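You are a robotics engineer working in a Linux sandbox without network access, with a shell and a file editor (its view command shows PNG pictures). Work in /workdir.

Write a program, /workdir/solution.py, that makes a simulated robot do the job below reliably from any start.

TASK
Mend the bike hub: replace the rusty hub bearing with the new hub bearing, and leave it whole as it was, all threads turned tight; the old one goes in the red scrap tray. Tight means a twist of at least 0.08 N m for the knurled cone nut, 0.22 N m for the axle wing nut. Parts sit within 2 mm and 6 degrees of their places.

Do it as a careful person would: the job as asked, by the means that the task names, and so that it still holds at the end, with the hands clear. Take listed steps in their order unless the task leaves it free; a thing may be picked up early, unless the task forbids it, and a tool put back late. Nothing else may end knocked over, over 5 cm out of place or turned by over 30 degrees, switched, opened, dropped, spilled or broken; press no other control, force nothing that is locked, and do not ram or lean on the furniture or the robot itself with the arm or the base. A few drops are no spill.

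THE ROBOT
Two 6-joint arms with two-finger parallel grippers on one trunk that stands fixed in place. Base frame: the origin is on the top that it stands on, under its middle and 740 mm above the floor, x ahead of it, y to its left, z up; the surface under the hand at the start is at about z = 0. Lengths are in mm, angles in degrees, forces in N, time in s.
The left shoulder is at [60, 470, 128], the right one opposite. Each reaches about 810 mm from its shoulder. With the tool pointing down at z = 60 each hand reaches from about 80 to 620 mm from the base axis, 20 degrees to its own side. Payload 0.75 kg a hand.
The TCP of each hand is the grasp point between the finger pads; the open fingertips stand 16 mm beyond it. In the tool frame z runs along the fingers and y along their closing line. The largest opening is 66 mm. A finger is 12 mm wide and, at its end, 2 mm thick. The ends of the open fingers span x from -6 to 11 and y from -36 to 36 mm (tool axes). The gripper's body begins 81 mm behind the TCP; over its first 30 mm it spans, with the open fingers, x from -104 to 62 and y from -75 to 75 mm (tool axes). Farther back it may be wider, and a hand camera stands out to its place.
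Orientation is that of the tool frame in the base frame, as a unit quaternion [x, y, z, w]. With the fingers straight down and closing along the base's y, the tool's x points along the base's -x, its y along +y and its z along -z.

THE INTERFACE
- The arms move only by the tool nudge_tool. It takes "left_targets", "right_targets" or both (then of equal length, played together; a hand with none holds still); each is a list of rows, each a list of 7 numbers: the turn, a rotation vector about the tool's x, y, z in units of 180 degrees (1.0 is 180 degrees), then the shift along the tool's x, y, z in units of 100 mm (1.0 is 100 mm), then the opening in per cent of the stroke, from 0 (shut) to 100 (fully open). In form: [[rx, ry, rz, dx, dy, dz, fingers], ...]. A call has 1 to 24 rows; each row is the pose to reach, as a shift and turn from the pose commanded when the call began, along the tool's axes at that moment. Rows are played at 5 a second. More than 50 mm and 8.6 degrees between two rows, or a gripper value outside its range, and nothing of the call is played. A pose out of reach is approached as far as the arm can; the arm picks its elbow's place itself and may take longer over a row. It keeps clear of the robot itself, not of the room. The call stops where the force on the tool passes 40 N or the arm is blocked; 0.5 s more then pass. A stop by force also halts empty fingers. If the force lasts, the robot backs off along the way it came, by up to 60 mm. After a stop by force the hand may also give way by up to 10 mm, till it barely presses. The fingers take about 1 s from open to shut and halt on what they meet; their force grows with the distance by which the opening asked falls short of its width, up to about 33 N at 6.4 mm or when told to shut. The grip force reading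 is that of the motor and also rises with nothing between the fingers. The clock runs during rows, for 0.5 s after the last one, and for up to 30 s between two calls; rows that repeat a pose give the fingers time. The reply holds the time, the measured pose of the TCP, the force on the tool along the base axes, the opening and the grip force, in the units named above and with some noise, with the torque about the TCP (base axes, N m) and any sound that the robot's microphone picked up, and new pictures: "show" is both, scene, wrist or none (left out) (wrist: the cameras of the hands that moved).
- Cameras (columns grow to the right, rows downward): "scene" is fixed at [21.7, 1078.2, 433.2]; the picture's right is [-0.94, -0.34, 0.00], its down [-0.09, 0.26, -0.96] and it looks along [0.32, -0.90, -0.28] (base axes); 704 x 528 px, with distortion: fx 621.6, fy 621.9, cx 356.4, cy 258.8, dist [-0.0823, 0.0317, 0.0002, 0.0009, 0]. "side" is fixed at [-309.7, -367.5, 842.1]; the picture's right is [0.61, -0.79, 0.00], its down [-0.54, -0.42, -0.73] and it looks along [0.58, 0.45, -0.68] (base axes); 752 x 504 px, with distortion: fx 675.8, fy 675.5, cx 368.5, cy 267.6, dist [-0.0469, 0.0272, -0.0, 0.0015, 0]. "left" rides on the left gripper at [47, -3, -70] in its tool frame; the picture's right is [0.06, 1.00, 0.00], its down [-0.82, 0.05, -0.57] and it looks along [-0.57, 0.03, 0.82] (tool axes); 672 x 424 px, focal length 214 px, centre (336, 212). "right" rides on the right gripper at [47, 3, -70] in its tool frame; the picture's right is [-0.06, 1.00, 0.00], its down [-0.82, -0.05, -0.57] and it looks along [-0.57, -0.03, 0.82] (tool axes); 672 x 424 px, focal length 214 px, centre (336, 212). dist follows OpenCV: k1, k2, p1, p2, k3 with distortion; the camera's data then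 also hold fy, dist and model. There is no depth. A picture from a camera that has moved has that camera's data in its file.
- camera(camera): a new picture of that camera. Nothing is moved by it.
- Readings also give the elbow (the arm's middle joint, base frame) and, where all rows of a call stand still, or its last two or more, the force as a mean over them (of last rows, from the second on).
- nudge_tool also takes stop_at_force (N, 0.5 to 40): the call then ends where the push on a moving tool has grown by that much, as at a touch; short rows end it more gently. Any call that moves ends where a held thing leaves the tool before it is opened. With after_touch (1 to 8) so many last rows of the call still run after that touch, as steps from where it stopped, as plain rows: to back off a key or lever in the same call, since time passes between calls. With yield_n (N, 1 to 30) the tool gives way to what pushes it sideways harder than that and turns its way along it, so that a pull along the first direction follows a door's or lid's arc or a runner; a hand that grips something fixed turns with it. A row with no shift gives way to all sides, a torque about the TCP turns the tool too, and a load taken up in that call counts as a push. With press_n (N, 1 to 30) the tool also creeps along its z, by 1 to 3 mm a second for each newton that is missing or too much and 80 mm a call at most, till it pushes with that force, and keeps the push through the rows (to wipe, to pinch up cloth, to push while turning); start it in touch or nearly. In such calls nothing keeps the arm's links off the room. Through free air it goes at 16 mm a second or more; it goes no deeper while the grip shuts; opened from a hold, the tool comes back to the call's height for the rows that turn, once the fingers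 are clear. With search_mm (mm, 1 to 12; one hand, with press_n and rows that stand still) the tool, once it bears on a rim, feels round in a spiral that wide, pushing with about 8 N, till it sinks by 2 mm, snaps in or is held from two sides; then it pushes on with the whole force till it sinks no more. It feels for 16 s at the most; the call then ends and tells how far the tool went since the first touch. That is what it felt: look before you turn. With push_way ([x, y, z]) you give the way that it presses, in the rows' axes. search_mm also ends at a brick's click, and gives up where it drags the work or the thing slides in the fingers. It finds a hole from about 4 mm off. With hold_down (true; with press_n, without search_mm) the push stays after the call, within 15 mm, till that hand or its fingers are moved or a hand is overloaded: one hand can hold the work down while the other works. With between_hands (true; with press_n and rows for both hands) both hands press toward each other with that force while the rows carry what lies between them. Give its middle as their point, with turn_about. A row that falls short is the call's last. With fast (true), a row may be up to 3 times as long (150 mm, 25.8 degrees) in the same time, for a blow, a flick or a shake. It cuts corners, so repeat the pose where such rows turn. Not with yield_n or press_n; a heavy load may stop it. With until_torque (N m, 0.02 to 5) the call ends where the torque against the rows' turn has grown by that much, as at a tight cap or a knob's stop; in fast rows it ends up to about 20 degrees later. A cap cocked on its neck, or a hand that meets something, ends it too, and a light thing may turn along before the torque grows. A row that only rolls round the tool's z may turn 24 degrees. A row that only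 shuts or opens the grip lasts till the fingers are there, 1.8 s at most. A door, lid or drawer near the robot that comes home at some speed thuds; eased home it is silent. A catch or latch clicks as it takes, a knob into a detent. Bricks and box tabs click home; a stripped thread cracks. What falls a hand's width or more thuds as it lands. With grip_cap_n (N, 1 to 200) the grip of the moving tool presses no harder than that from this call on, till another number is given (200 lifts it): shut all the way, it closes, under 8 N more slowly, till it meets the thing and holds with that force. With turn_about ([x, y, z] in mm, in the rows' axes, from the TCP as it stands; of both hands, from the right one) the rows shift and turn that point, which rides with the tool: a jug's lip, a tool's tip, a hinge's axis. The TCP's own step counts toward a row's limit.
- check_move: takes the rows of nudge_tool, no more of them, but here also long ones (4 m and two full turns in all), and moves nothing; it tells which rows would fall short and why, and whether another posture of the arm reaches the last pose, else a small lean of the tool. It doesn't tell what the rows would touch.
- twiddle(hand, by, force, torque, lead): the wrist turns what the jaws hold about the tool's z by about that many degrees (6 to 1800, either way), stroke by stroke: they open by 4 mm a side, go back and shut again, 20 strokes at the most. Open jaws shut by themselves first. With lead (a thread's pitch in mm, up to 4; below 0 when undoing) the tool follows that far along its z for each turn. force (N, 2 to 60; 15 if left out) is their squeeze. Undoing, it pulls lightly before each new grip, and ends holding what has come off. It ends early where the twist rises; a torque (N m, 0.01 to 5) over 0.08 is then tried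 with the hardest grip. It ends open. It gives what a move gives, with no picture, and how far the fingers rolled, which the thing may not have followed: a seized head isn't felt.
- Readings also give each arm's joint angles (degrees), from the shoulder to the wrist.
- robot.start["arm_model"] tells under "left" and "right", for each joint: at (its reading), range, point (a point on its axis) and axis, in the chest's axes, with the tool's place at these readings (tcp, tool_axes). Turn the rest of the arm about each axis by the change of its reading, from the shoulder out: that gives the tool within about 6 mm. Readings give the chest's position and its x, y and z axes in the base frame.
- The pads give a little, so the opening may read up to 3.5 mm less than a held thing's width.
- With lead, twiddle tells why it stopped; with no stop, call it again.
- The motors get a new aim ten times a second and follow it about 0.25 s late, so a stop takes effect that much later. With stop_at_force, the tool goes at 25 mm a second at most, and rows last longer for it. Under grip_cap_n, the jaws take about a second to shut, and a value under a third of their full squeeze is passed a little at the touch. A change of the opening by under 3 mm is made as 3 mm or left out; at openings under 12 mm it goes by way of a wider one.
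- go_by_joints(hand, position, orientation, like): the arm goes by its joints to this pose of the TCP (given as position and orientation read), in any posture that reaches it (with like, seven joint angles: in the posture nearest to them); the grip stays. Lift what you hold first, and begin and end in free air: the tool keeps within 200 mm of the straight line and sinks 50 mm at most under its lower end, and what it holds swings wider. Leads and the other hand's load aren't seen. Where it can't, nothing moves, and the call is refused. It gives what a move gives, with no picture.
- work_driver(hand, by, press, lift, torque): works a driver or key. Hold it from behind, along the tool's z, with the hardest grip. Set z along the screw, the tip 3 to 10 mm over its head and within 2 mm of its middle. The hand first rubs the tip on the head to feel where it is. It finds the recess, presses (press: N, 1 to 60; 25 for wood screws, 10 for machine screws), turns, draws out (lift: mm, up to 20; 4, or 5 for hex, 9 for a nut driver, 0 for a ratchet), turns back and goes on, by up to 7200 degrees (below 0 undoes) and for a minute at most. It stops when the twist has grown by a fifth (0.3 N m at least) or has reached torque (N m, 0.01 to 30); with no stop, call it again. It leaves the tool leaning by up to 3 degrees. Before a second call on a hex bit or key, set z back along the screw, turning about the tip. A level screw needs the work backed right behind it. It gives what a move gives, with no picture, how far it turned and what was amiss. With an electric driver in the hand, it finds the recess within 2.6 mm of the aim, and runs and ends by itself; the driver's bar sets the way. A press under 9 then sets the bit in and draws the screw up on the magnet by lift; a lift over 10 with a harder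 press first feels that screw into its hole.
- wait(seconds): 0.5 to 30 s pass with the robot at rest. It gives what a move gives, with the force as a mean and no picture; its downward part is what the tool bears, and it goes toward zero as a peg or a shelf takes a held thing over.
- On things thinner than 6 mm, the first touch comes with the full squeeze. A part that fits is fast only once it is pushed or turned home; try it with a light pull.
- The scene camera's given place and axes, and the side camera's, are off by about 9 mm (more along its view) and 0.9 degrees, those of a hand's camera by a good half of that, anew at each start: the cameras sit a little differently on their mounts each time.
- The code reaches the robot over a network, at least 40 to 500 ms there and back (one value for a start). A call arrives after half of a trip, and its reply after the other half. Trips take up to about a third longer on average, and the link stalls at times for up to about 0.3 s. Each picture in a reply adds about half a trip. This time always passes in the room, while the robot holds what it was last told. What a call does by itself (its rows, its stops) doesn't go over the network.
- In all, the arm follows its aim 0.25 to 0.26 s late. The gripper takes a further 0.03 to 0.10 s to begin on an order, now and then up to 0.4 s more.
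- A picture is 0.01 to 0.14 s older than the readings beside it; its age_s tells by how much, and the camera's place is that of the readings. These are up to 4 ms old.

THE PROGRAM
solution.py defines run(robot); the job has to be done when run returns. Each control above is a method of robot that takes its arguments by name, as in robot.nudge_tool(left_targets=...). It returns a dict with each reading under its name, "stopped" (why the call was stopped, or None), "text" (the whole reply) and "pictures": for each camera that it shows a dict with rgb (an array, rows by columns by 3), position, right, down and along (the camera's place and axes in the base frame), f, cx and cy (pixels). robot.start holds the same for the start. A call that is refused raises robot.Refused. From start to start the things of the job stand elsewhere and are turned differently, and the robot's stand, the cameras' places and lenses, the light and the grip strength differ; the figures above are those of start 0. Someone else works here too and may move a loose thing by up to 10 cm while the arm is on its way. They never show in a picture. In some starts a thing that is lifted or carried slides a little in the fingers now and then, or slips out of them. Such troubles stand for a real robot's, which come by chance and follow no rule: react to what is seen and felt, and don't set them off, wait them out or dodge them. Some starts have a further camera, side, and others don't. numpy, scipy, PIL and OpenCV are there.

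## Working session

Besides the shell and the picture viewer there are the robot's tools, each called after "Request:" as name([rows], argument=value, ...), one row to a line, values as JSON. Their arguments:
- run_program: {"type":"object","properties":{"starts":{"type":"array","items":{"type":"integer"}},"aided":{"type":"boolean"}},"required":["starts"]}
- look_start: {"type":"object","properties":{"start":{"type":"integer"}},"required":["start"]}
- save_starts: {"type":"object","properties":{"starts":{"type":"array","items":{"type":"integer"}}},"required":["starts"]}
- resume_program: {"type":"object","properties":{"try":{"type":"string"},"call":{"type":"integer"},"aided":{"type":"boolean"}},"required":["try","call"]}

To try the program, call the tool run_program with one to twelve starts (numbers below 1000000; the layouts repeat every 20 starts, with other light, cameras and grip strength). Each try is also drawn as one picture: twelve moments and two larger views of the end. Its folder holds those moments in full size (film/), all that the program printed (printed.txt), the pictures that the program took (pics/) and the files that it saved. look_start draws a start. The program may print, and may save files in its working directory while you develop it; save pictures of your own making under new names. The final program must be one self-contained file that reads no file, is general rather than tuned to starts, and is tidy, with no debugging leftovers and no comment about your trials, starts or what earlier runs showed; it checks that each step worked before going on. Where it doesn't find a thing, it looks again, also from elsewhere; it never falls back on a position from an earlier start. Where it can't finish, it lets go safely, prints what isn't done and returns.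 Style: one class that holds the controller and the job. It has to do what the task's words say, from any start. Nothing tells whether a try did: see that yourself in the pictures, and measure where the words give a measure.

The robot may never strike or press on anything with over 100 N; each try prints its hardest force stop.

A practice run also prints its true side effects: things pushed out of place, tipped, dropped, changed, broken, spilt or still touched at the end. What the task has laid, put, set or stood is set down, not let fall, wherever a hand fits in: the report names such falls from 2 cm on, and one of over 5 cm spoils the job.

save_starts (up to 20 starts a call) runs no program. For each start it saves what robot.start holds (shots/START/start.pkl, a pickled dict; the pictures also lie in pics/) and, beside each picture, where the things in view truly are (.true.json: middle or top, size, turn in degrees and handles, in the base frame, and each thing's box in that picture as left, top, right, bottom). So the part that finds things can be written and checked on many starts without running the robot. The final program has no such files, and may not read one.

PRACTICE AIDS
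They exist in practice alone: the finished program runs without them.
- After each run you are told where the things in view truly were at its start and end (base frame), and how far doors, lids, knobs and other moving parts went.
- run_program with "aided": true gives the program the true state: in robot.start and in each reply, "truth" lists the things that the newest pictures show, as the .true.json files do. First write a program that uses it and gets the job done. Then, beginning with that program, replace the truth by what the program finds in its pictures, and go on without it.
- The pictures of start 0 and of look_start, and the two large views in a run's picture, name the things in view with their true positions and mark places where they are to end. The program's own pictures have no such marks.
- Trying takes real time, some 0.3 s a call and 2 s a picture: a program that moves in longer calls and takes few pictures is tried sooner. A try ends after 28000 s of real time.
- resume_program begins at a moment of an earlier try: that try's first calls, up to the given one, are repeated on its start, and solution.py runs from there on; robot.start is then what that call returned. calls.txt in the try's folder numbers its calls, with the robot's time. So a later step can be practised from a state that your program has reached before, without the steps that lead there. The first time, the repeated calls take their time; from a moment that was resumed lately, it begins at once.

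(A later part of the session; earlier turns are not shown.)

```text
truly, at the end (base frame, mm): new hub bearing middle [195.0, 68.0, 5.0], turned 75.0 degrees; flanged hub shell middle [210.0, 150.0, 93.0], turned -90.0 degrees; three-lug sprocket middle [210.0, 150.0, 123.0], turned -90.0 degrees; axle spacer middle [210.0, 150.0, 150.0], turned -90.0 degrees; knurled cone nut middle [210.0, 150.0, 137.0], turned -90.0 degrees; axle wing nut middle [210.0, 150.0, 166.0], turned -90.0 degrees; scrap top [257.0, -42.0, 4.0], turned -172.0 degrees; red scrap tray middle [257.0, -42.0, 13.0], turned -172.0 degrees; chain oil bottle middle [630.0, -390.0, 80.0], turned -106.0 degrees; bike hub leaflet middle [432.0, 463.0, 133.0], turned -89.0 degrees
-0.06  0.01  0.01  0.  ] 0.31 0.79
[12] spot [242.09 191.04   0.  ] 1.50 0.31
[12] match new [196.3  144.06   0.04] -0.00 [-0.79  0.02  0.04 -0.01 -0.01 -0.  ] 0.41 1.00
[12] spot [194.09 140.04   0.  ] 1.42 0.41
[12] match new [194.34 166.36  -0.01] -0.00 [ 0.25 -0.68 -0.01  0.    0.    0.  ] 0.36 1.00
[12] spot [194.09 164.04   0.  ] 1.42 0.36
[12] match new [202.35  71.75  -0.01] -0.00 [ 0.26 -0.29 -0.01  0.02  0.01  0.  ] 0.59 0.71
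[12] spot [203.09  68.04   0.  ] 1.33 0.59
[12] match new [194.71 198.06  -0.04] -0.00 [ 0.46  0.99 -0.04 -0.01 -0.02  0.  ] 0.40 0.92
[12] spot [197.25 192.07   0.  ] 1.50 0.40
[12] match new [248.49 107.08  -0.09] 0.00 [ 1.25  0.01 -0.09  0.03 -0.    0.  ] 0.44 0.46
[12] spot [242.25 111.07   0.  ] 1.50 0.44
[12] match new [244.59 120.22   0.15] -0.00 [-1.65 -3.85  0.15  0.02  0.01  0.  ] 0.38 0.88
[12] spot [245.25 129.07   0.  ] 1.50 0.38
[12] match new [247.47 149.68   0.05] -0.00 [-0.78 -1.39  0.05  0.    0.   -0.  ] 0.42 0.79
[12] spot [245.25 156.07   0.  ] 1.50 0.42
[12] match new [204.64  69.12  -0.  ] -0.00 [ 0.21 -0.21 -0.    0.    0.    0.  ] 0.40 1.00
[12] spot [202.42  68.33   0.  ] 2.00 0.40
[12] match new [246.35 105.3   -0.03] -0.00 [-0.08 -0.03 -0.03  0.01  0.    0.  ] 0.33 0.62
[12] spot [244.42 110.33   0.  ] 1.58 0.33
[12] match new [243.85 198.07  -0.01] 0.00 [ 0.42  1.75 -0.01 -0.01  0.    0.  ] 0.38 0.71
[12] spot [238.42 191.33   0.  ] 1.50 0.38
[12] match new [193.11 198.96  -0.04] -0.00 [ 0.68  0.63 -0.04 -0.01 -0.01  0.  ] 0.44 0.58
[12] spot [196.42 197.33   0.  ] 1.42 0.44
MARK surveyed 12 t 24.0 wall 24 cpu 2
[ -0.29  -0.19  -0.39   0.03  -1.68   1.31   0.     0.01   0.11   1.01   0.57   0.    -4.62   8.82  10.15   0.51   0.23  -0.13  -0.     0.     1.7   -0.09  -0.     0.   218.79 151.49   0.5    0.97   0.18  -0.02   0.04
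  -0.05   0.01] [1.25 0.55 1.02 0.14 0.27 0.25 0.01 0.09 0.25 0.42 0.49 0.01 0.14 0.12 0.06 0.09 0.08 0.03 0.1  0.1  1.99 0.23 0.17 0.01 6.99 4.03 1.27 0.47 0.47 0.63 0.11 0.11 0.14] {'new': array([[  1.  ,   0.  ,   0.  , 205.55],
       [ -0.  ,   1.  ,   0.  ,  69.73],
       [  0.  ,   0.  ,   1.  ,   0.1 ],
       [  0.  ,   0.  ,   0.  ,   1.  ]])} [[  0.99  -0.16   0.   268.84]
 [  0.16   0.99   0.   -37.97]
 [  0.     0.     1.     0.  ]
 [  0.     0.     0.     1.  ]]
dict_keys(['stopped', 'text', 'taken', 'pictures'])
left hand would fall short: row 2 (row 2: the arm is stretched; short by 599.0 mm and 0.0 degrees; no clear posture reaches the last pose from here)

start 14: the program ran to its end; ended at 8 s after 4 calls; force stops 0; side effects: none; picture: runs/027_start14/film.png
truly, at the start (base frame, mm): new hub bearing middle [213.0, 173.0, 5.0], turned 135.0 degrees; flanged hub shell middle [260.0, 100.0, 93.0], turned -90.0 degrees; three-lug sprocket middle [260.0, 100.0, 123.0], turned -90.0 degrees; axle spacer middle [260.0, 100.0, 150.0], turned -90.0 degrees; knurled cone nut middle [260.0, 100.0, 137.0], turned -90.0 degrees; axle wing nut middle [260.0, 100.0, 166.0], turned -90.0 degrees; scrap top [268.0, -42.0, 4.0], turned -39.0 degrees; bike hub leaflet middle [428.0, 453.0, 133.0], turned -90.0 degrees; red scrap tray middle [268.0, -42.0, 13.0], turned -39.0 degrees
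truly, at the end (base frame, mm): new hub bearing middle [213.0, 173.0, 5.0], turned 135.0 degrees; flanged hub shell middle [260.0, 100.0, 93.0], turned -90.0 degrees; three-lug sprocket middle [260.0, 100.0, 123.0], turned -90.0 degrees; axle spacer middle [260.0, 100.0, 150.0], turned -90.0 degrees; knurled cone nut middle [260.0, 100.0, 137.0], turned -90.0 degrees; axle wing nut middle [260.0, 100.0, 166.0], turned -90.0 degrees; scrap top [268.0, -42.0, 4.0], turned -39.0 degrees; bike hub leaflet middle [428.0, 453.0, 133.0], turned -90.0 degrees
[0] calibrate [6.72 2.06 4.28 0.03 0.1  0.64] 0.99
[2] calibrate [ 0.01 -0.01  0.05  0.09 -0.01  0.05] 0.98
[2] calibrate [-0.72  0.64  2.35 -4.48 -4.7   0.2 ] 0.57
[2] calibrate [  9.15 -71.89 -38.51   1.82  -2.84  -2.15] 0.49
[4] calibrate [ 0.    0.01 -0.01  0.05  0.01  0.02] 0.97
[4] calibrate [-10.9   28.5   29.94  -5.23  -4.74   5.37] 0.43
[4] calibrate [  3.83 -66.4  -33.9    1.44  -4.13  -1.53] 0.62
Traceback (most recent call last):
  File "solution.py", line 6, in run
    c.survey(); c.mark('surveyed'); print(c.state, np.sqrt(np.diag(c.cover)), c.loose, c.tray)
    ~~~~~~~~^^
  File "/workdir/dev/job.py", line 1272, in survey
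    self.travel(pose(polar(-back, heading, height) + [*self.axle, 0], hand_turn(heading, tilt)))
    ~~~~~~~~~~~^^^^^^^^^^^^^^^^^^^^^^^^^^^^^^^^^^^^^^^^^^^^^^^^^^^^^^^^^^^^^^^^^^^^^^^^^^^^^^^^^
  File "/workdir/dev/job.py", line 589, in travel
    raise RuntimeError("a pose is out of reach")
RuntimeError: a pose is out of reach

start 16: the program ran to its end; ended at 27 s after 14 calls; force stops 0; side effects: none; picture: runs/027_start16/film.png
truly, at the start (base frame, mm): new hub bearing middle [306.0, 201.0, 5.0], turned 14.0 degrees; flanged hub shell middle [160.0, 200.0, 93.0], turned -90.0 degrees; three-lug sprocket middle [160.0, 200.0, 123.0], turned -90.0 degrees; axle spacer middle [160.0, 200.0, 150.0], turned -90.0 degrees; knurled cone nut middle [160.0, 200.0, 137.0], turned -90.0 degrees; axle wing nut middle [160.0, 200.0, 166.0], turned -90.0 degrees; scrap top [155.0, -90.0, 4.0], turned -90.0 degrees; bike hub leaflet middle [461.0, 470.0, 133.0], turned -110.0 degrees; chain oil bottle middle [580.0, -340.0, 80.0], turned -106.0 degrees
truly, at the end (base frame, mm): new hub bearing middle [306.0, 201.0, 5.0], turned 14.0 degrees; flanged hub shell middle [160.0, 200.0, 93.0], turned -90.0 degrees; three-lug sprocket middle [160.0, 200.0, 123.0], turned -90.0 degrees; axle spacer middle [160.0, 200.0, 150.0], turned -90.0 degrees; knurled cone nut middle [160.0, 200.0, 137.0], turned -90.0 degrees; axle wing nut middle [160.0, 200.0, 166.0], turned -90.0 degrees; scrap top [155.0, -90.0, 4.0], turned -90.0 degrees; chain oil bottle middle [580.0, -340.0, 80.0], turned -106.0 degrees; red scrap tray middle [155.0, -90.0, 13.0], turned -90.0 degrees
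29  0.02 -0.   -0.02 -0.  ] 0.78 1.00
[12] spot [286.46 194.93   0.  ] 2.00 0.78
[12] match new [168.58 247.45  -0.12] 0.00 [-0.88  2.52 -0.12 -0.01  0.01  0.  ] 0.30 0.46
[12] spot [166.46 239.93   0.  ] 1.50 0.30
[12] match new [116.84 192.74   0.03] -0.00 [ 0.37 -0.2   0.03 -0.01 -0.01 -0.  ] 0.41 1.00
[12] spot [115.46 197.93   0.  ] 1.42 0.41
[12] match new [116.36 211.54  -0.  ] 0.00 [-0.11 -0.39 -0.   -0.01  0.    0.  ] 0.42 1.00
[12] spot [115.46 215.93   0.  ] 1.33 0.42
[12] match new [116.51 248.58  -0.17] 0.00 [ 1.98  1.21 -0.17  0.01 -0.02  0.  ] 0.40 0.75
[12] spot [117.53 245.37   0.  ] 1.58 0.40
[12] match new [163.65 154.03  -0.11] 0.00 [ 0.12  0.66 -0.11  0.02 -0.03  0.  ] 0.35 0.79
[12] spot [162.53 155.37   0.  ] 1.58 0.35
[12] match new [146.96 244.81  -0.01] -0.00 [ 0.44 -0.55 -0.01  0.    0.    0.  ] 0.31 1.00
[12] spot [141.53 245.37   0.  ] 1.42 0.31
[12] match new [164.51 185.94   0.03] 0.00 [-1.01 -1.43  0.03  0.01 -0.02  0.  ] 0.51 0.96
[12] spot [162.53 188.37   0.  ] 1.42 0.51
[12] match new [167.72 243.47  -0.03] -0.00 [-0.13  1.88 -0.03 -0.01 -0.    0.  ] 0.41 0.67
[12] spot [164.85 236.59   0.  ] 1.58 0.41
[12] match new [162.02 150.71  -0.04] -0.00 [ 1.17  0.13 -0.04  0.01  0.    0.  ] 0.33 0.71
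[12] spot [155.85 155.59   0.  ] 1.50 0.33
[12] match new [113.28 247.19  -0.05] -0.00 [ 0.43  0.61 -0.05 -0.01 -0.01  0.  ] 0.45 0.42
[12] spot [116.85 245.59   0.  ] 1.42 0.45
[12] match new [130.68 246.53  -0.03] -0.00 [-0.17 -0.05 -0.03 -0.   -0.    0.  ] 0.38 0.79
[12] spot [134.85 242.59   0.  ] 1.25 0.38
MARK surveyed 12 t 25.6 wall 25 cpu 2
[  3.61   0.92   0.07  -5.15   3.15   5.3    0.    -0.16   0.12   0.87   0.61   0.    -9.63   3.41  -2.59  -0.01  -0.58   0.3   -0.    -0.     2.42   0.1   -0.21  -0.   138.44 198.94  -2.15   1.07   0.25  -0.15   0.13
  -0.02  -0.  ] [0.93 0.44 0.97 0.13 0.28 0.25 0.01 0.08 0.24 0.46 0.51 0.01 0.18 0.14 0.09 0.09 0.1  0.03 0.1  0.1  2.11 0.22 0.15 0.01 4.49 2.22 0.97 0.47 0.44 0.62 0.12 0.11 0.14] {'new': array([[  1.  ,   0.  ,   0.  , 287.82],
       [ -0.  ,   1.  ,   0.  , 197.23],
       [  0.  ,   0.  ,   1.  ,   0.02],
       [  0.  ,   0.  ,   0.  ,   1.  ]])} [[  0.05  -1.     0.   125.35]
 [  1.     0.05   0.   -87.07]
 [  0.     0.     1.     0.  ]
 [  0.     0.     0.     1.  ]]
dict_keys(['stopped', 'text', 'taken', 'pictures'])
left hand would fall short: row 2 (row 2: the arm is stretched; short by 538.0 mm and 0.0 degrees; no clear posture reaches the last pose from here)

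start 17: the program ran to its end; ended at 31 s after 14 calls; force stops 0; side effects: none; picture: runs/027_start17/film.png
truly, at the start (base frame, mm): new hub bearing middle [128.0, 24.0, 5.0], turned -130.0 degrees; flanged hub shell middle [210.0, 200.0, 93.0], turned -90.0 degrees; three-lug sprocket middle [210.0, 200.0, 123.0], turned -90.0 degrees; axle spacer middle [210.0, 200.0, 150.0], turned -90.0 degrees; knurled cone nut middle [210.0, 200.0, 137.0], turned -90.0 degrees; axle wing nut middle [210.0, 200.0, 166.0], turned -90.0 degrees; scrap top [205.0, -90.0, 4.0], turned -90.0 degrees; bike hub leaflet middle [472.0, 461.0, 133.0], turned -108.0 degrees; chain oil bottle middle [630.0, -340.0, 80.0], turned -106.0 degrees
truly, at the end (base frame, mm): new hub bearing middle [128.0, 24.0, 5.0], turned -130.0 degrees; flanged hub shell middle [210.0, 200.0, 93.0], turned -90.0 degrees; three-lug sprocket middle [210.0, 200.0, 123.0], turned -90.0 degrees; axle spacer middle [210.0, 200.0, 150.0], turned -90.0 degrees; knurled cone nut middle [210.0, 200.0, 137.0], turned -90.0 degrees; axle wing nut middle [210.0, 200.0, 166.0], turned -90.0 degrees; scrap top [205.0, -90.0, 4.0], turned -90.0 degrees; red scrap tray middle [205.0, -90.0, 13.0], turned -90.0 degrees; bike hub leaflet middle [472.0, 461.0, 133.0], turned -108.0 degrees; chain oil bottle middle [630.0, -340.0, 80.0], turned -106.0 degrees
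 28.63  -0.2 ] -0.00 [ 0.52  2.7  -0.2  -0.01 -0.   -0.  ] 0.75 0.96
[12] spot [145.65  23.93   0.  ] 2.00 0.75
[12] match new [250.27 250.19  -0.14] -0.00 [-1.38  2.26 -0.14  0.01  0.01  0.  ] 0.33 0.46
[12] spot [247.65 242.93   0.  ] 1.50 0.33
[12] match new [202.04 193.68   0.07] -0.00 [ 0.39 -0.25  0.07 -0.01 -0.01 -0.  ] 0.38 1.00
[12] spot [199.65 197.93   0.  ] 1.42 0.38
[12] match new [201.34 157.02  -0.04] -0.00 [ 1.69  1.09 -0.04  0.01  0.    0.  ] 0.46 0.75
[12] spot [202.65 158.93   0.  ] 1.33 0.46
[12] match new [200.32 249.7   -0.16] 0.00 [ 1.9   1.24 -0.16  0.01 -0.01  0.  ] 0.41 0.62
[12] spot [199.42 247.46   0.  ] 1.58 0.41
[12] match new [153.04  25.08  -0.12] -0.00 [-0.37  1.62 -0.12 -0.02 -0.02  0.  ] 0.59 0.33
[12] spot [148.42  25.46   0.  ] 1.50 0.00
[12] match new [251.78 158.84  -0.11] 0.00 [-0.64  1.37 -0.11  0.02 -0.03 -0.  ] 0.36 0.96
[12] spot [247.42 160.46   0.  ] 1.50 0.36
[12] match new [250.78 187.66   0.04] 0.00 [-2.63 -0.8   0.04  0.   -0.01  0.  ] 0.35 1.00
[12] spot [250.42 193.46   0.  ] 1.50 0.35
[12] match new [252.91 155.57  -0.04] -0.00 [ 0.12 -0.44 -0.04  0.01  0.    0.  ] 0.39 0.50
[12] spot [250.79 161.02   0.  ] 1.58 0.39
[12] match new [248.32 248.48  -0.02] 0.00 [ 1.53  1.47 -0.02 -0.01  0.    0.  ] 0.38 0.79
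[12] spot [241.79 242.02   0.  ] 1.50 0.38
[12] match new [197.57 248.02  -0.04] -0.00 [ 0.78  1.01 -0.04 -0.01 -0.01  0.  ] 0.35 0.54
[12] spot [199.79 245.02   0.  ] 1.33 0.35
[12] match new [216.12 249.24   0.  ] -0.00 [-2.67  1.23  0.   -0.01 -0.01  0.  ] 0.40 0.75
[12] spot [223.79 248.02   0.  ] 1.25 0.40
MARK surveyed 12 t 29.1 wall 25 cpu 2
[ -1.58   0.6   -0.66   2.2   -2.24  -1.64   0.    -0.08   0.07   0.48   0.2   -0.    -1.25  -0.12  13.35  -0.33   0.06  -0.57   0.     0.     2.69  -0.16  -0.1    0.   224.26 201.39   1.11   0.99   0.41   0.15   0.06
   0.03   0.01] [1.15 0.47 0.96 0.13 0.27 0.23 0.01 0.08 0.24 0.43 0.48 0.01 0.14 0.1  0.06 0.08 0.08 0.03 0.1  0.1  1.96 0.21 0.17 0.01 5.48 3.83 1.14 0.48 0.45 0.61 0.11 0.11 0.14] {'new': array([[  1.  ,   0.  ,   0.  , 147.17],
       [ -0.  ,   1.  ,   0.  ,  28.63],
       [  0.  ,   0.  ,   1.  ,  -0.2 ],
       [  0.  ,   0.  ,   0.  ,   1.  ]])} [[  0.  -1.   0. 228.]
 [  1.   0.   0. -84.]
 [  0.   0.   1.   0.]
 [  0.   0.   0.   1.]]
dict_keys(['stopped', 'text', 'taken', 'pictures'])
left hand would fall short: row 2 (row 2: the arm is stretched; short by 550.0 mm and 0.0 degrees; no clear posture reaches the last pose from here)

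start 18: the program ran to its end; ended at 30 s after 15 calls; force stops 0; side effects: none; picture: runs/027_start18/film.png
truly, at the start (base frame, mm): new hub bearing middle [334.0, -13.0, 5.0], turned -130.0 degrees; flanged hub shell middle [260.0, 100.0, 93.0], turned -90.0 degrees; three-lug sprocket middle [260.0, 100.0, 123.0], turned -90.0 degrees; axle spacer middle [260.0, 100.0, 150.0], turned -90.0 degrees; knurled cone nut middle [260.0, 100.0, 137.0], turned -90.0 degrees; axle wing nut middle [260.0, 100.0, 166.0], turned -90.0 degrees; scrap top [255.0, -190.0, 4.0], turned -90.0 degrees; red scrap tray middle [255.0, -190.0, 13.0], turned -90.0 degrees; bike hub leaflet middle [596.0, 278.0, 133.0], turned -93.0 degrees
truly, at the end (base frame, mm): new hub bearing middle [334.0, -13.0, 5.0], turned -130.0 degrees; flanged hub shell middle [260.0, 100.0, 93.0], turned -90.0 degrees; three-lug sprocket middle [260.0, 100.0, 123.0], turned -90.0 degrees; axle spacer middle [260.0, 100.0, 150.0], turned -90.0 degrees; knurled cone nut middle [260.0, 100.0, 137.0], turned -90.0 degrees; axle wing nut middle [260.0, 100.0, 166.0], turned -90.0 degrees; scrap top [255.0, -190.0, 4.0], turned -90.0 degrees; red scrap tray middle [255.0, -190.0, 13.0], turned -90.0 degrees; bike hub leaflet middle [596.0, 278.0, 133.0], turned -93.0 degrees
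1] -0.00 [-1.65  1.16 -0.11  0.    0.01  0.  ] 0.26 0.62
[13] spot [288.46 140.96   0.  ] 1.50 0.26
[13] match new [242.55  72.32   0.23] -0.00 [ 1.09 -3.63  0.23 -0.03 -0.   -0.  ] 0.47 0.79
[13] spot [240.46  80.96   0.  ] 1.42 0.47
[13] match new [241.2  107.49   0.  ] 0.00 [ 0.74  0.54  0.   -0.    0.   -0.  ] 0.38 1.00
[13] spot [240.46 104.96   0.  ] 1.42 0.38
[13] match new [241.06  55.62  -0.09] 0.00 [ 0.6   0.67 -0.09  0.02 -0.    0.  ] 0.42 0.83
[13] spot [240.46  56.96   0.  ] 1.33 0.42
[13] match new [342.92 -10.54   0.01] -0.00 [ 0.27  0.06  0.01 -0.01 -0.   -0.  ] 0.82 1.00
[13] spot [344.65 -10.6    0.  ] 2.00 0.82
[13] match new [242.33 148.18  -0.12] 0.00 [ 1.68  0.78 -0.12  0.01 -0.01 -0.  ] 0.41 0.58
[13] spot [242.65 145.4    0.  ] 1.58 0.41
[13] match new [290.94 145.36  -0.04] 0.00 [ 1.29  0.96 -0.04 -0.01  0.    0.  ] 0.28 1.00
[13] spot [284.65 139.4    0.  ] 1.50 0.28
[13] match new [282.4   55.52  -0.01] 0.00 [-2.25  0.12 -0.01  0.02 -0.02  0.  ] 0.47 0.42
[13] spot [287.65  58.4    0.  ] 1.50 0.47
[13] match new [341.45 -11.78   0.02] 0.00 [ 1.1  -0.27  0.02 -0.    0.   -0.  ] 0.78 1.00
[13] spot [342.35 -13.51   0.  ] 2.00 0.78
[13] match new [294.16  53.95  -0.05] -0.00 [ 0.82  0.46 -0.05  0.    0.    0.  ] 0.42 0.54
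[13] spot [291.35  58.49   0.  ] 1.58 0.42
[13] match new [289.4  147.3   -0.03] 0.00 [ 2.05 -0.19 -0.03 -0.    0.01  0.  ] 0.35 0.75
[13] spot [282.35 142.49   0.  ] 1.50 0.35
[13] match new [250.02 146.48  -0.02] 0.00 [ 0.67  0.99 -0.02 -0.01  0.    0.  ] 0.36 0.71
[13] spot [246.35 142.49   0.  ] 1.42 0.36
MARK surveyed 13 t 28.9 wall 27 cpu 2
[ -1.51   0.26  -0.24   2.52  -0.01  -2.46   0.    -0.01   0.06   0.34   0.3    0.    -1.56  -2.69  -6.48  -0.22   0.21  -0.43   0.     0.     2.89  -0.18  -0.2    0.   265.06  99.66   0.93   1.38   0.32  -0.18   0.07
   0.03  -0.  ] [1.19 0.6  1.03 0.14 0.27 0.23 0.01 0.07 0.24 0.41 0.5  0.01 0.19 0.15 0.09 0.1  0.1  0.04 0.1  0.1  2.   0.23 0.18 0.01 7.81 4.64 1.2  0.5  0.51 0.65 0.12 0.12 0.14] {'new': array([[  1.  ,   0.  ,   0.  , 342.41],
       [ -0.  ,   1.  ,   0.  , -10.34],
       [  0.  ,   0.  ,   1.  ,   0.02],
       [  0.  ,   0.  ,   0.  ,   1.  ]])} [[   0.   -1.    0.  266.]
 [   1.    0.    0. -184.]
 [   0.    0.    1.    0.]
 [   0.    0.    0.    1.]]
dict_keys(['stopped', 'text', 'taken', 'pictures'])
left hand would fall short: row 2 (row 2: the arm is stretched; short by 673.0 mm and 0.0 degrees; no clear posture reaches the last pose from here)

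start 19: the program ran to its end; ended at 33 s after 17 calls; force stops 0; side effects: none; picture: runs/027_start19/film.png
truly, at the start (base frame, mm): new hub bearing middle [335.0, 85.0, 5.0], turned 15.0 degrees; flanged hub shell middle [260.0, 100.0, 93.0], turned -90.0 degrees; three-lug sprocket middle [260.0, 100.0, 123.0], turned -90.0 degrees; axle spacer middle [260.0, 100.0, 150.0], turned -90.0 degrees; knurled cone nut middle [260.0, 100.0, 137.0], turned -90.0 degrees; axle wing nut middle [260.0, 100.0, 166.0], turned -90.0 degrees; scrap top [277.0, -106.0, 4.0], turned -4.0 degrees; red scrap tray middle [277.0, -106.0, 13.0], turned -4.0 degrees; bike hub leaflet middle [471.0, 358.0, 133.0], turned -81.0 degrees
truly, at the end (base frame, mm): new hub bearing middle [335.0, 85.0, 5.0], turned 15.0 degrees; flanged hub shell middle [260.0, 100.0, 93.0], turned -90.0 degrees; three-lug sprocket middle [260.0, 100.0, 123.0], turned -90.0 degrees; axle spacer middle [260.0, 100.0, 150.0], turned -90.0 degrees; knurled cone nut middle [260.0, 100.0, 137.0], turned -90.0 degrees; axle wing nut middle [260.0, 100.0, 166.0], turned -90.0 degrees; scrap top [277.0, -106.0, 4.0], turned -4.0 degrees; red scrap tray middle [277.0, -106.0, 13.0], turned -4.0 degrees; bike hub leaflet middle [471.0, 358.0, 133.0], turned -81.0 degrees
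0.02  0.02 -0.   -0.01 -0.  ] 0.94 1.00
[15] spot [336.34  90.34   0.  ] 1.92 0.94
[15] match new [283.57 154.15  -0.09] 0.00 [-1.78  1.81 -0.09 -0.01  0.01  0.  ] 0.30 0.58
[15] spot [282.34 150.34   0.  ] 1.58 0.30
[15] match new [234.9  118.47   0.  ] -0.00 [ 0.56 -0.87  0.    0.    0.01  0.  ] 0.34 0.96
[15] spot [234.34 120.34   0.  ] 1.42 0.34
[15] match new [235.42  85.19  -0.01] 0.00 [ 1.07 -0.15 -0.01 -0.    0.01  0.  ] 0.24 0.75
[15] spot [234.34  90.34   0.  ] 1.33 0.24
[15] match new [335.24  91.97   0.02] 0.00 [ 0.8   0.94  0.02 -0.02  0.01 -0.  ] 1.00 1.00
[15] spot [334.44  90.04   0.  ] 1.92 1.00
[15] match new [235.66 152.54  -0.15] 0.00 [ 2.22  1.5  -0.15  0.01 -0.01  0.  ] 0.40 0.67
[15] spot [235.44 150.04   0.  ] 1.58 0.40
[15] match new [286.94  60.67  -0.11] 0.00 [-0.5   0.63 -0.11  0.03 -0.03 -0.  ] 0.35 0.75
[15] spot [286.44  63.04   0.  ] 1.58 0.35
[15] match new [248.1  149.46   0.02] 0.00 [-0.34 -1.58  0.02  0.01 -0.    0.  ] 0.21 0.92
[15] spot [253.44 150.04   0.  ] 1.42 0.21
[15] match new [335.42  91.47   0.02] 0.00 [ 1.2  -0.    0.02 -0.    0.   -0.  ] 1.00 1.00
[15] spot [335.23  90.47   0.  ] 1.92 1.00
[15] match new [285.57 151.27  -0.02] -0.00 [-0.66  1.8  -0.02 -0.01 -0.    0.  ] 0.33 0.58
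[15] spot [284.23 144.47   0.  ] 1.58 0.33
[15] match new [285.49  57.52  -0.04] -0.00 [ 2.26  0.05 -0.04  0.01  0.01  0.  ] 0.36 0.75
[15] spot [278.23  60.47   0.  ] 1.50 0.36
[15] match new [233.67 141.83  -0.02] -0.00 [ 0.45 -0.64 -0.02  0.    0.    0.  ] 0.39 0.54
[15] spot [233.23 147.47   0.  ] 1.33 0.39
MARK surveyed 15 t 31.9 wall 28 cpu 3
[ -0.8   -0.18   0.4   -0.03   1.79  -2.05   0.     0.01  -0.04   0.83   0.33   0.     2.21   0.11  -3.93  -0.45   0.56  -0.47   0.    -0.     1.68  -0.14  -0.09  -0.   259.63 104.65   0.88   0.61   0.01   0.06   0.05
  -0.01  -0.  ] [1.14 0.52 0.88 0.14 0.27 0.2  0.01 0.05 0.21 0.4  0.49 0.01 0.18 0.15 0.08 0.1  0.09 0.03 0.1  0.1  2.02 0.23 0.18 0.01 7.18 4.44 1.13 0.5  0.49 0.64 0.12 0.12 0.14] {'new': array([[  1.  ,   0.  ,   0.  , 335.9 ],
       [ -0.  ,   1.  ,   0.  ,  92.1 ],
       [  0.  ,   0.  ,   1.  ,   0.01],
       [  0.  ,   0.  ,   0.  ,   1.  ]])} [[ -1.    -0.05   0.   281.41]
 [  0.05  -1.     0.   -97.23]
 [  0.     0.     1.     0.  ]
 [  0.     0.     0.     1.  ]]
dict_keys(['stopped', 'text', 'taken', 'pictures'])
left hand would fall short: row 2 (row 2: the arm is stretched; short by 666.0 mm and 0.0 degrees; no clear posture reaches the last pose from here)
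```

```bash
cd /workdir; ls runs | tail -13
```

```text
026_start0
027_start11
027_start13
027_start14
027_start16
027_start17
027_start18
027_start19
027_start2
027_start3
027_start5
027_start6
027_start9
```

```bash
cd /workdir; ls; ls dev runs | head -80; wc -l dev/job.py; cat solution.py; cat dev/rig.py
```

```text
dev
pics
resume.txt
runs
shots
show.py
solution.py
start0
tmp
tools.py
dev:
__pycache__
arm.py
ba.py
ba2.py
core.py
ctl.py
exp.py
harness.py
job.py
model0.py
rig.py
shapes.py
vis.py

runs:
002_start0
003_start0
004_start0
005_start0
006_start0
007_start0
008_start0
009_start0
010_start0
011_start0
012_start0
013_start0
014_start0
015_start0
016_start0
017_start0
018_start0
019_start0
020_start0
021_start0
022_start0
023_start0
024_start0
025_start0
026_start0
027_start11
027_start13
027_start14
027_start16
027_start17
027_start18
027_start19
027_start2
027_start3
027_start5
027_start6
027_start9
1319 dev/job.py
import sys; sys.path.insert(0,'/workdir/dev')
from rig import *
def run(robot):
    c=Dev(robot)
    try:
        c.survey(); c.mark('surveyed'); print(c.state, np.sqrt(np.diag(c.cover)), c.loose, c.tray)
        print(c.robot.camera(camera='left').keys())
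        print(c.robot.check_move(left_targets=[[0,0,0,0,0,1,100],[0,0,0,9,0,1,100]])['text'])
    except Exception: traceback.print_exc(file=sys.stdout)
    finally: c.dump()
import os, pickle, time, cv2, numpy as np, traceback, sys
np.set_printoptions(precision=2, suppress=True, linewidth=220)
import job
from job import *
class Spy:
    def __init__(s, robot, n=0): s._r=robot; s.n=n; s.start=robot.start; s.Refused=robot.Refused; s.log=[]; s.f=open('trace.txt','w'); s.t0=time.time()
    def __getattr__(s,k):
        fn=getattr(s._r,k)
        def call(**kw):
            r=fn(**kw); s.n+=1
            s.log.append((s.n,k,kw,{a:b for a,b in r.items() if a!='pictures'}))
            if 'left_position' in r:
                extra=[l for l in r['text'].split('\n') if not l.startswith(('t:','left_','right_','chest','left joints','right joints','stops so'))]
                s.f.write(f"{s.n} {k} t={r['t']} w={time.time()-s.t0:.0f} {({a:(len(b) if 'targets' in a else b) for a,b in kw.items()})} p={r['left_position']} F={r['left_wrist_force']} M={r['left_moment']} gap={r['left_finger_gap']},{r['left_gripper_force']} q={r['left_joint angles']} {extra}\n"); s.f.flush()
            else: s.f.write(f"{s.n} {k} {r}\n")
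            return r
        return call
def overlay(rgb,drawn,scale=3,box=(196,0,476,300)):
    x0,y0,x1,y1=box
    im=cv2.resize(np.ascontiguousarray(rgb[y0:y1,x0:x1,::-1]),None,fx=scale,fy=scale,interpolation=cv2.INTER_CUBIC)
    for px,m in drawn:
        for p,g in zip(px,m): cv2.circle(im,tuple(np.clip(np.round(((p-[x0,y0]+.5)*scale-.5)*4),-1e5,1e5).astype(int).tolist()),4,(0,255,255) if g else (255,0,255),-1,cv2.LINE_AA,2)
    return im
def fmt(a):
    if isinstance(a,(float,np.floating)): return '%.2f'%a
    if isinstance(a,tuple) and a and isinstance(a[0],float): return str(np.array(a))
    return str(a)
class Dev(HubMender):
    quiet=False
    def __init__(s,robot):
        s.views=[]
        if robot.start['t']>0:
            d=pickle.load(open(open('/workdir/resume.txt').read().strip(),'rb')); n=d.pop('_n'); s.__dict__.update(d); s.robot=Spy(robot,n); s.resumed=True; print('resumed at',n,robot.start['t'],s.reply['t'])
        else:
            s.resumed=False; HubMender.__init__(s,Spy(robot))
    def note(s,*a):
        if not s.quiet: print(f"[{getattr(s.robot,'n','')}]",*[fmt(x) for x in a],flush=True)
    def last_view(s):
        v=HubMender.last_view(s); v.drawn=[]
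        s.views.append(dict(n=getattr(s.robot,'n',0),snap=s.snapshot(),drawn=v.drawn,picture={k:s.reply['pictures']['left'][k] for k in ('rgb','f','cx','cy')})); return v
    def snapshot(s):
        d={k:v for k,v in s.__dict__.items() if k not in ('robot','views','resumed')}; d['reply']={k:v for k,v in s.reply.items() if k not in('pictures',)}; d['_n']=getattr(s.robot,'n',0)
        if d.get('heights') is not None: d['heights']=d['heights'].astype(np.int16)
        return pickle.dumps(d)
    def mark(s,name):
        open(f'mark_{s.robot.n}.pkl','wb').write(s.snapshot()); print('MARK',name,s.robot.n,'t',s.reply['t'],'wall %.0f'%(time.time()-s.robot.t0),'cpu %.0f'%time.process_time(),flush=True)
    def remove(s,name): s.mark('remove '+name); return HubMender.remove(s,name)
    def install(s,name): s.mark('install '+name); return HubMender.install(s,name)
    def dump(s):
        for v in s.views: v['picture']=dict(v['picture'],rgb=cv2.imencode('.png',v['picture']['rgb'])[1])
        pickle.dump(s.views,open('views.pkl','wb')); pickle.dump(s.robot.log,open('log.pkl','wb'))
def views_of(run):
    import glob
    V=pickle.load(open(sorted(glob.glob(f'/workdir/runs/{run}*'))[-1]+'/views.pkl','rb'))
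    for v in V: v['picture']['rgb']=cv2.imdecode(v['picture']['rgb'],1)
    return V
def restore(v,c=None):
    """controller and view as at the time of a picture; with c given, only its readings are replaced"""
    d=pickle.loads(v['snap'])
    if c is None:
        c=Dev.__new__(Dev); c.__dict__.update(d); c.views=[]; c.robot=SimpleNamespace(n=v['n'])
    else: c.reply=d['reply']; c.joints=d['joints']; c.robot.n=v['n']
    c.reply['pictures']={'left':v['picture']}
    return c
```

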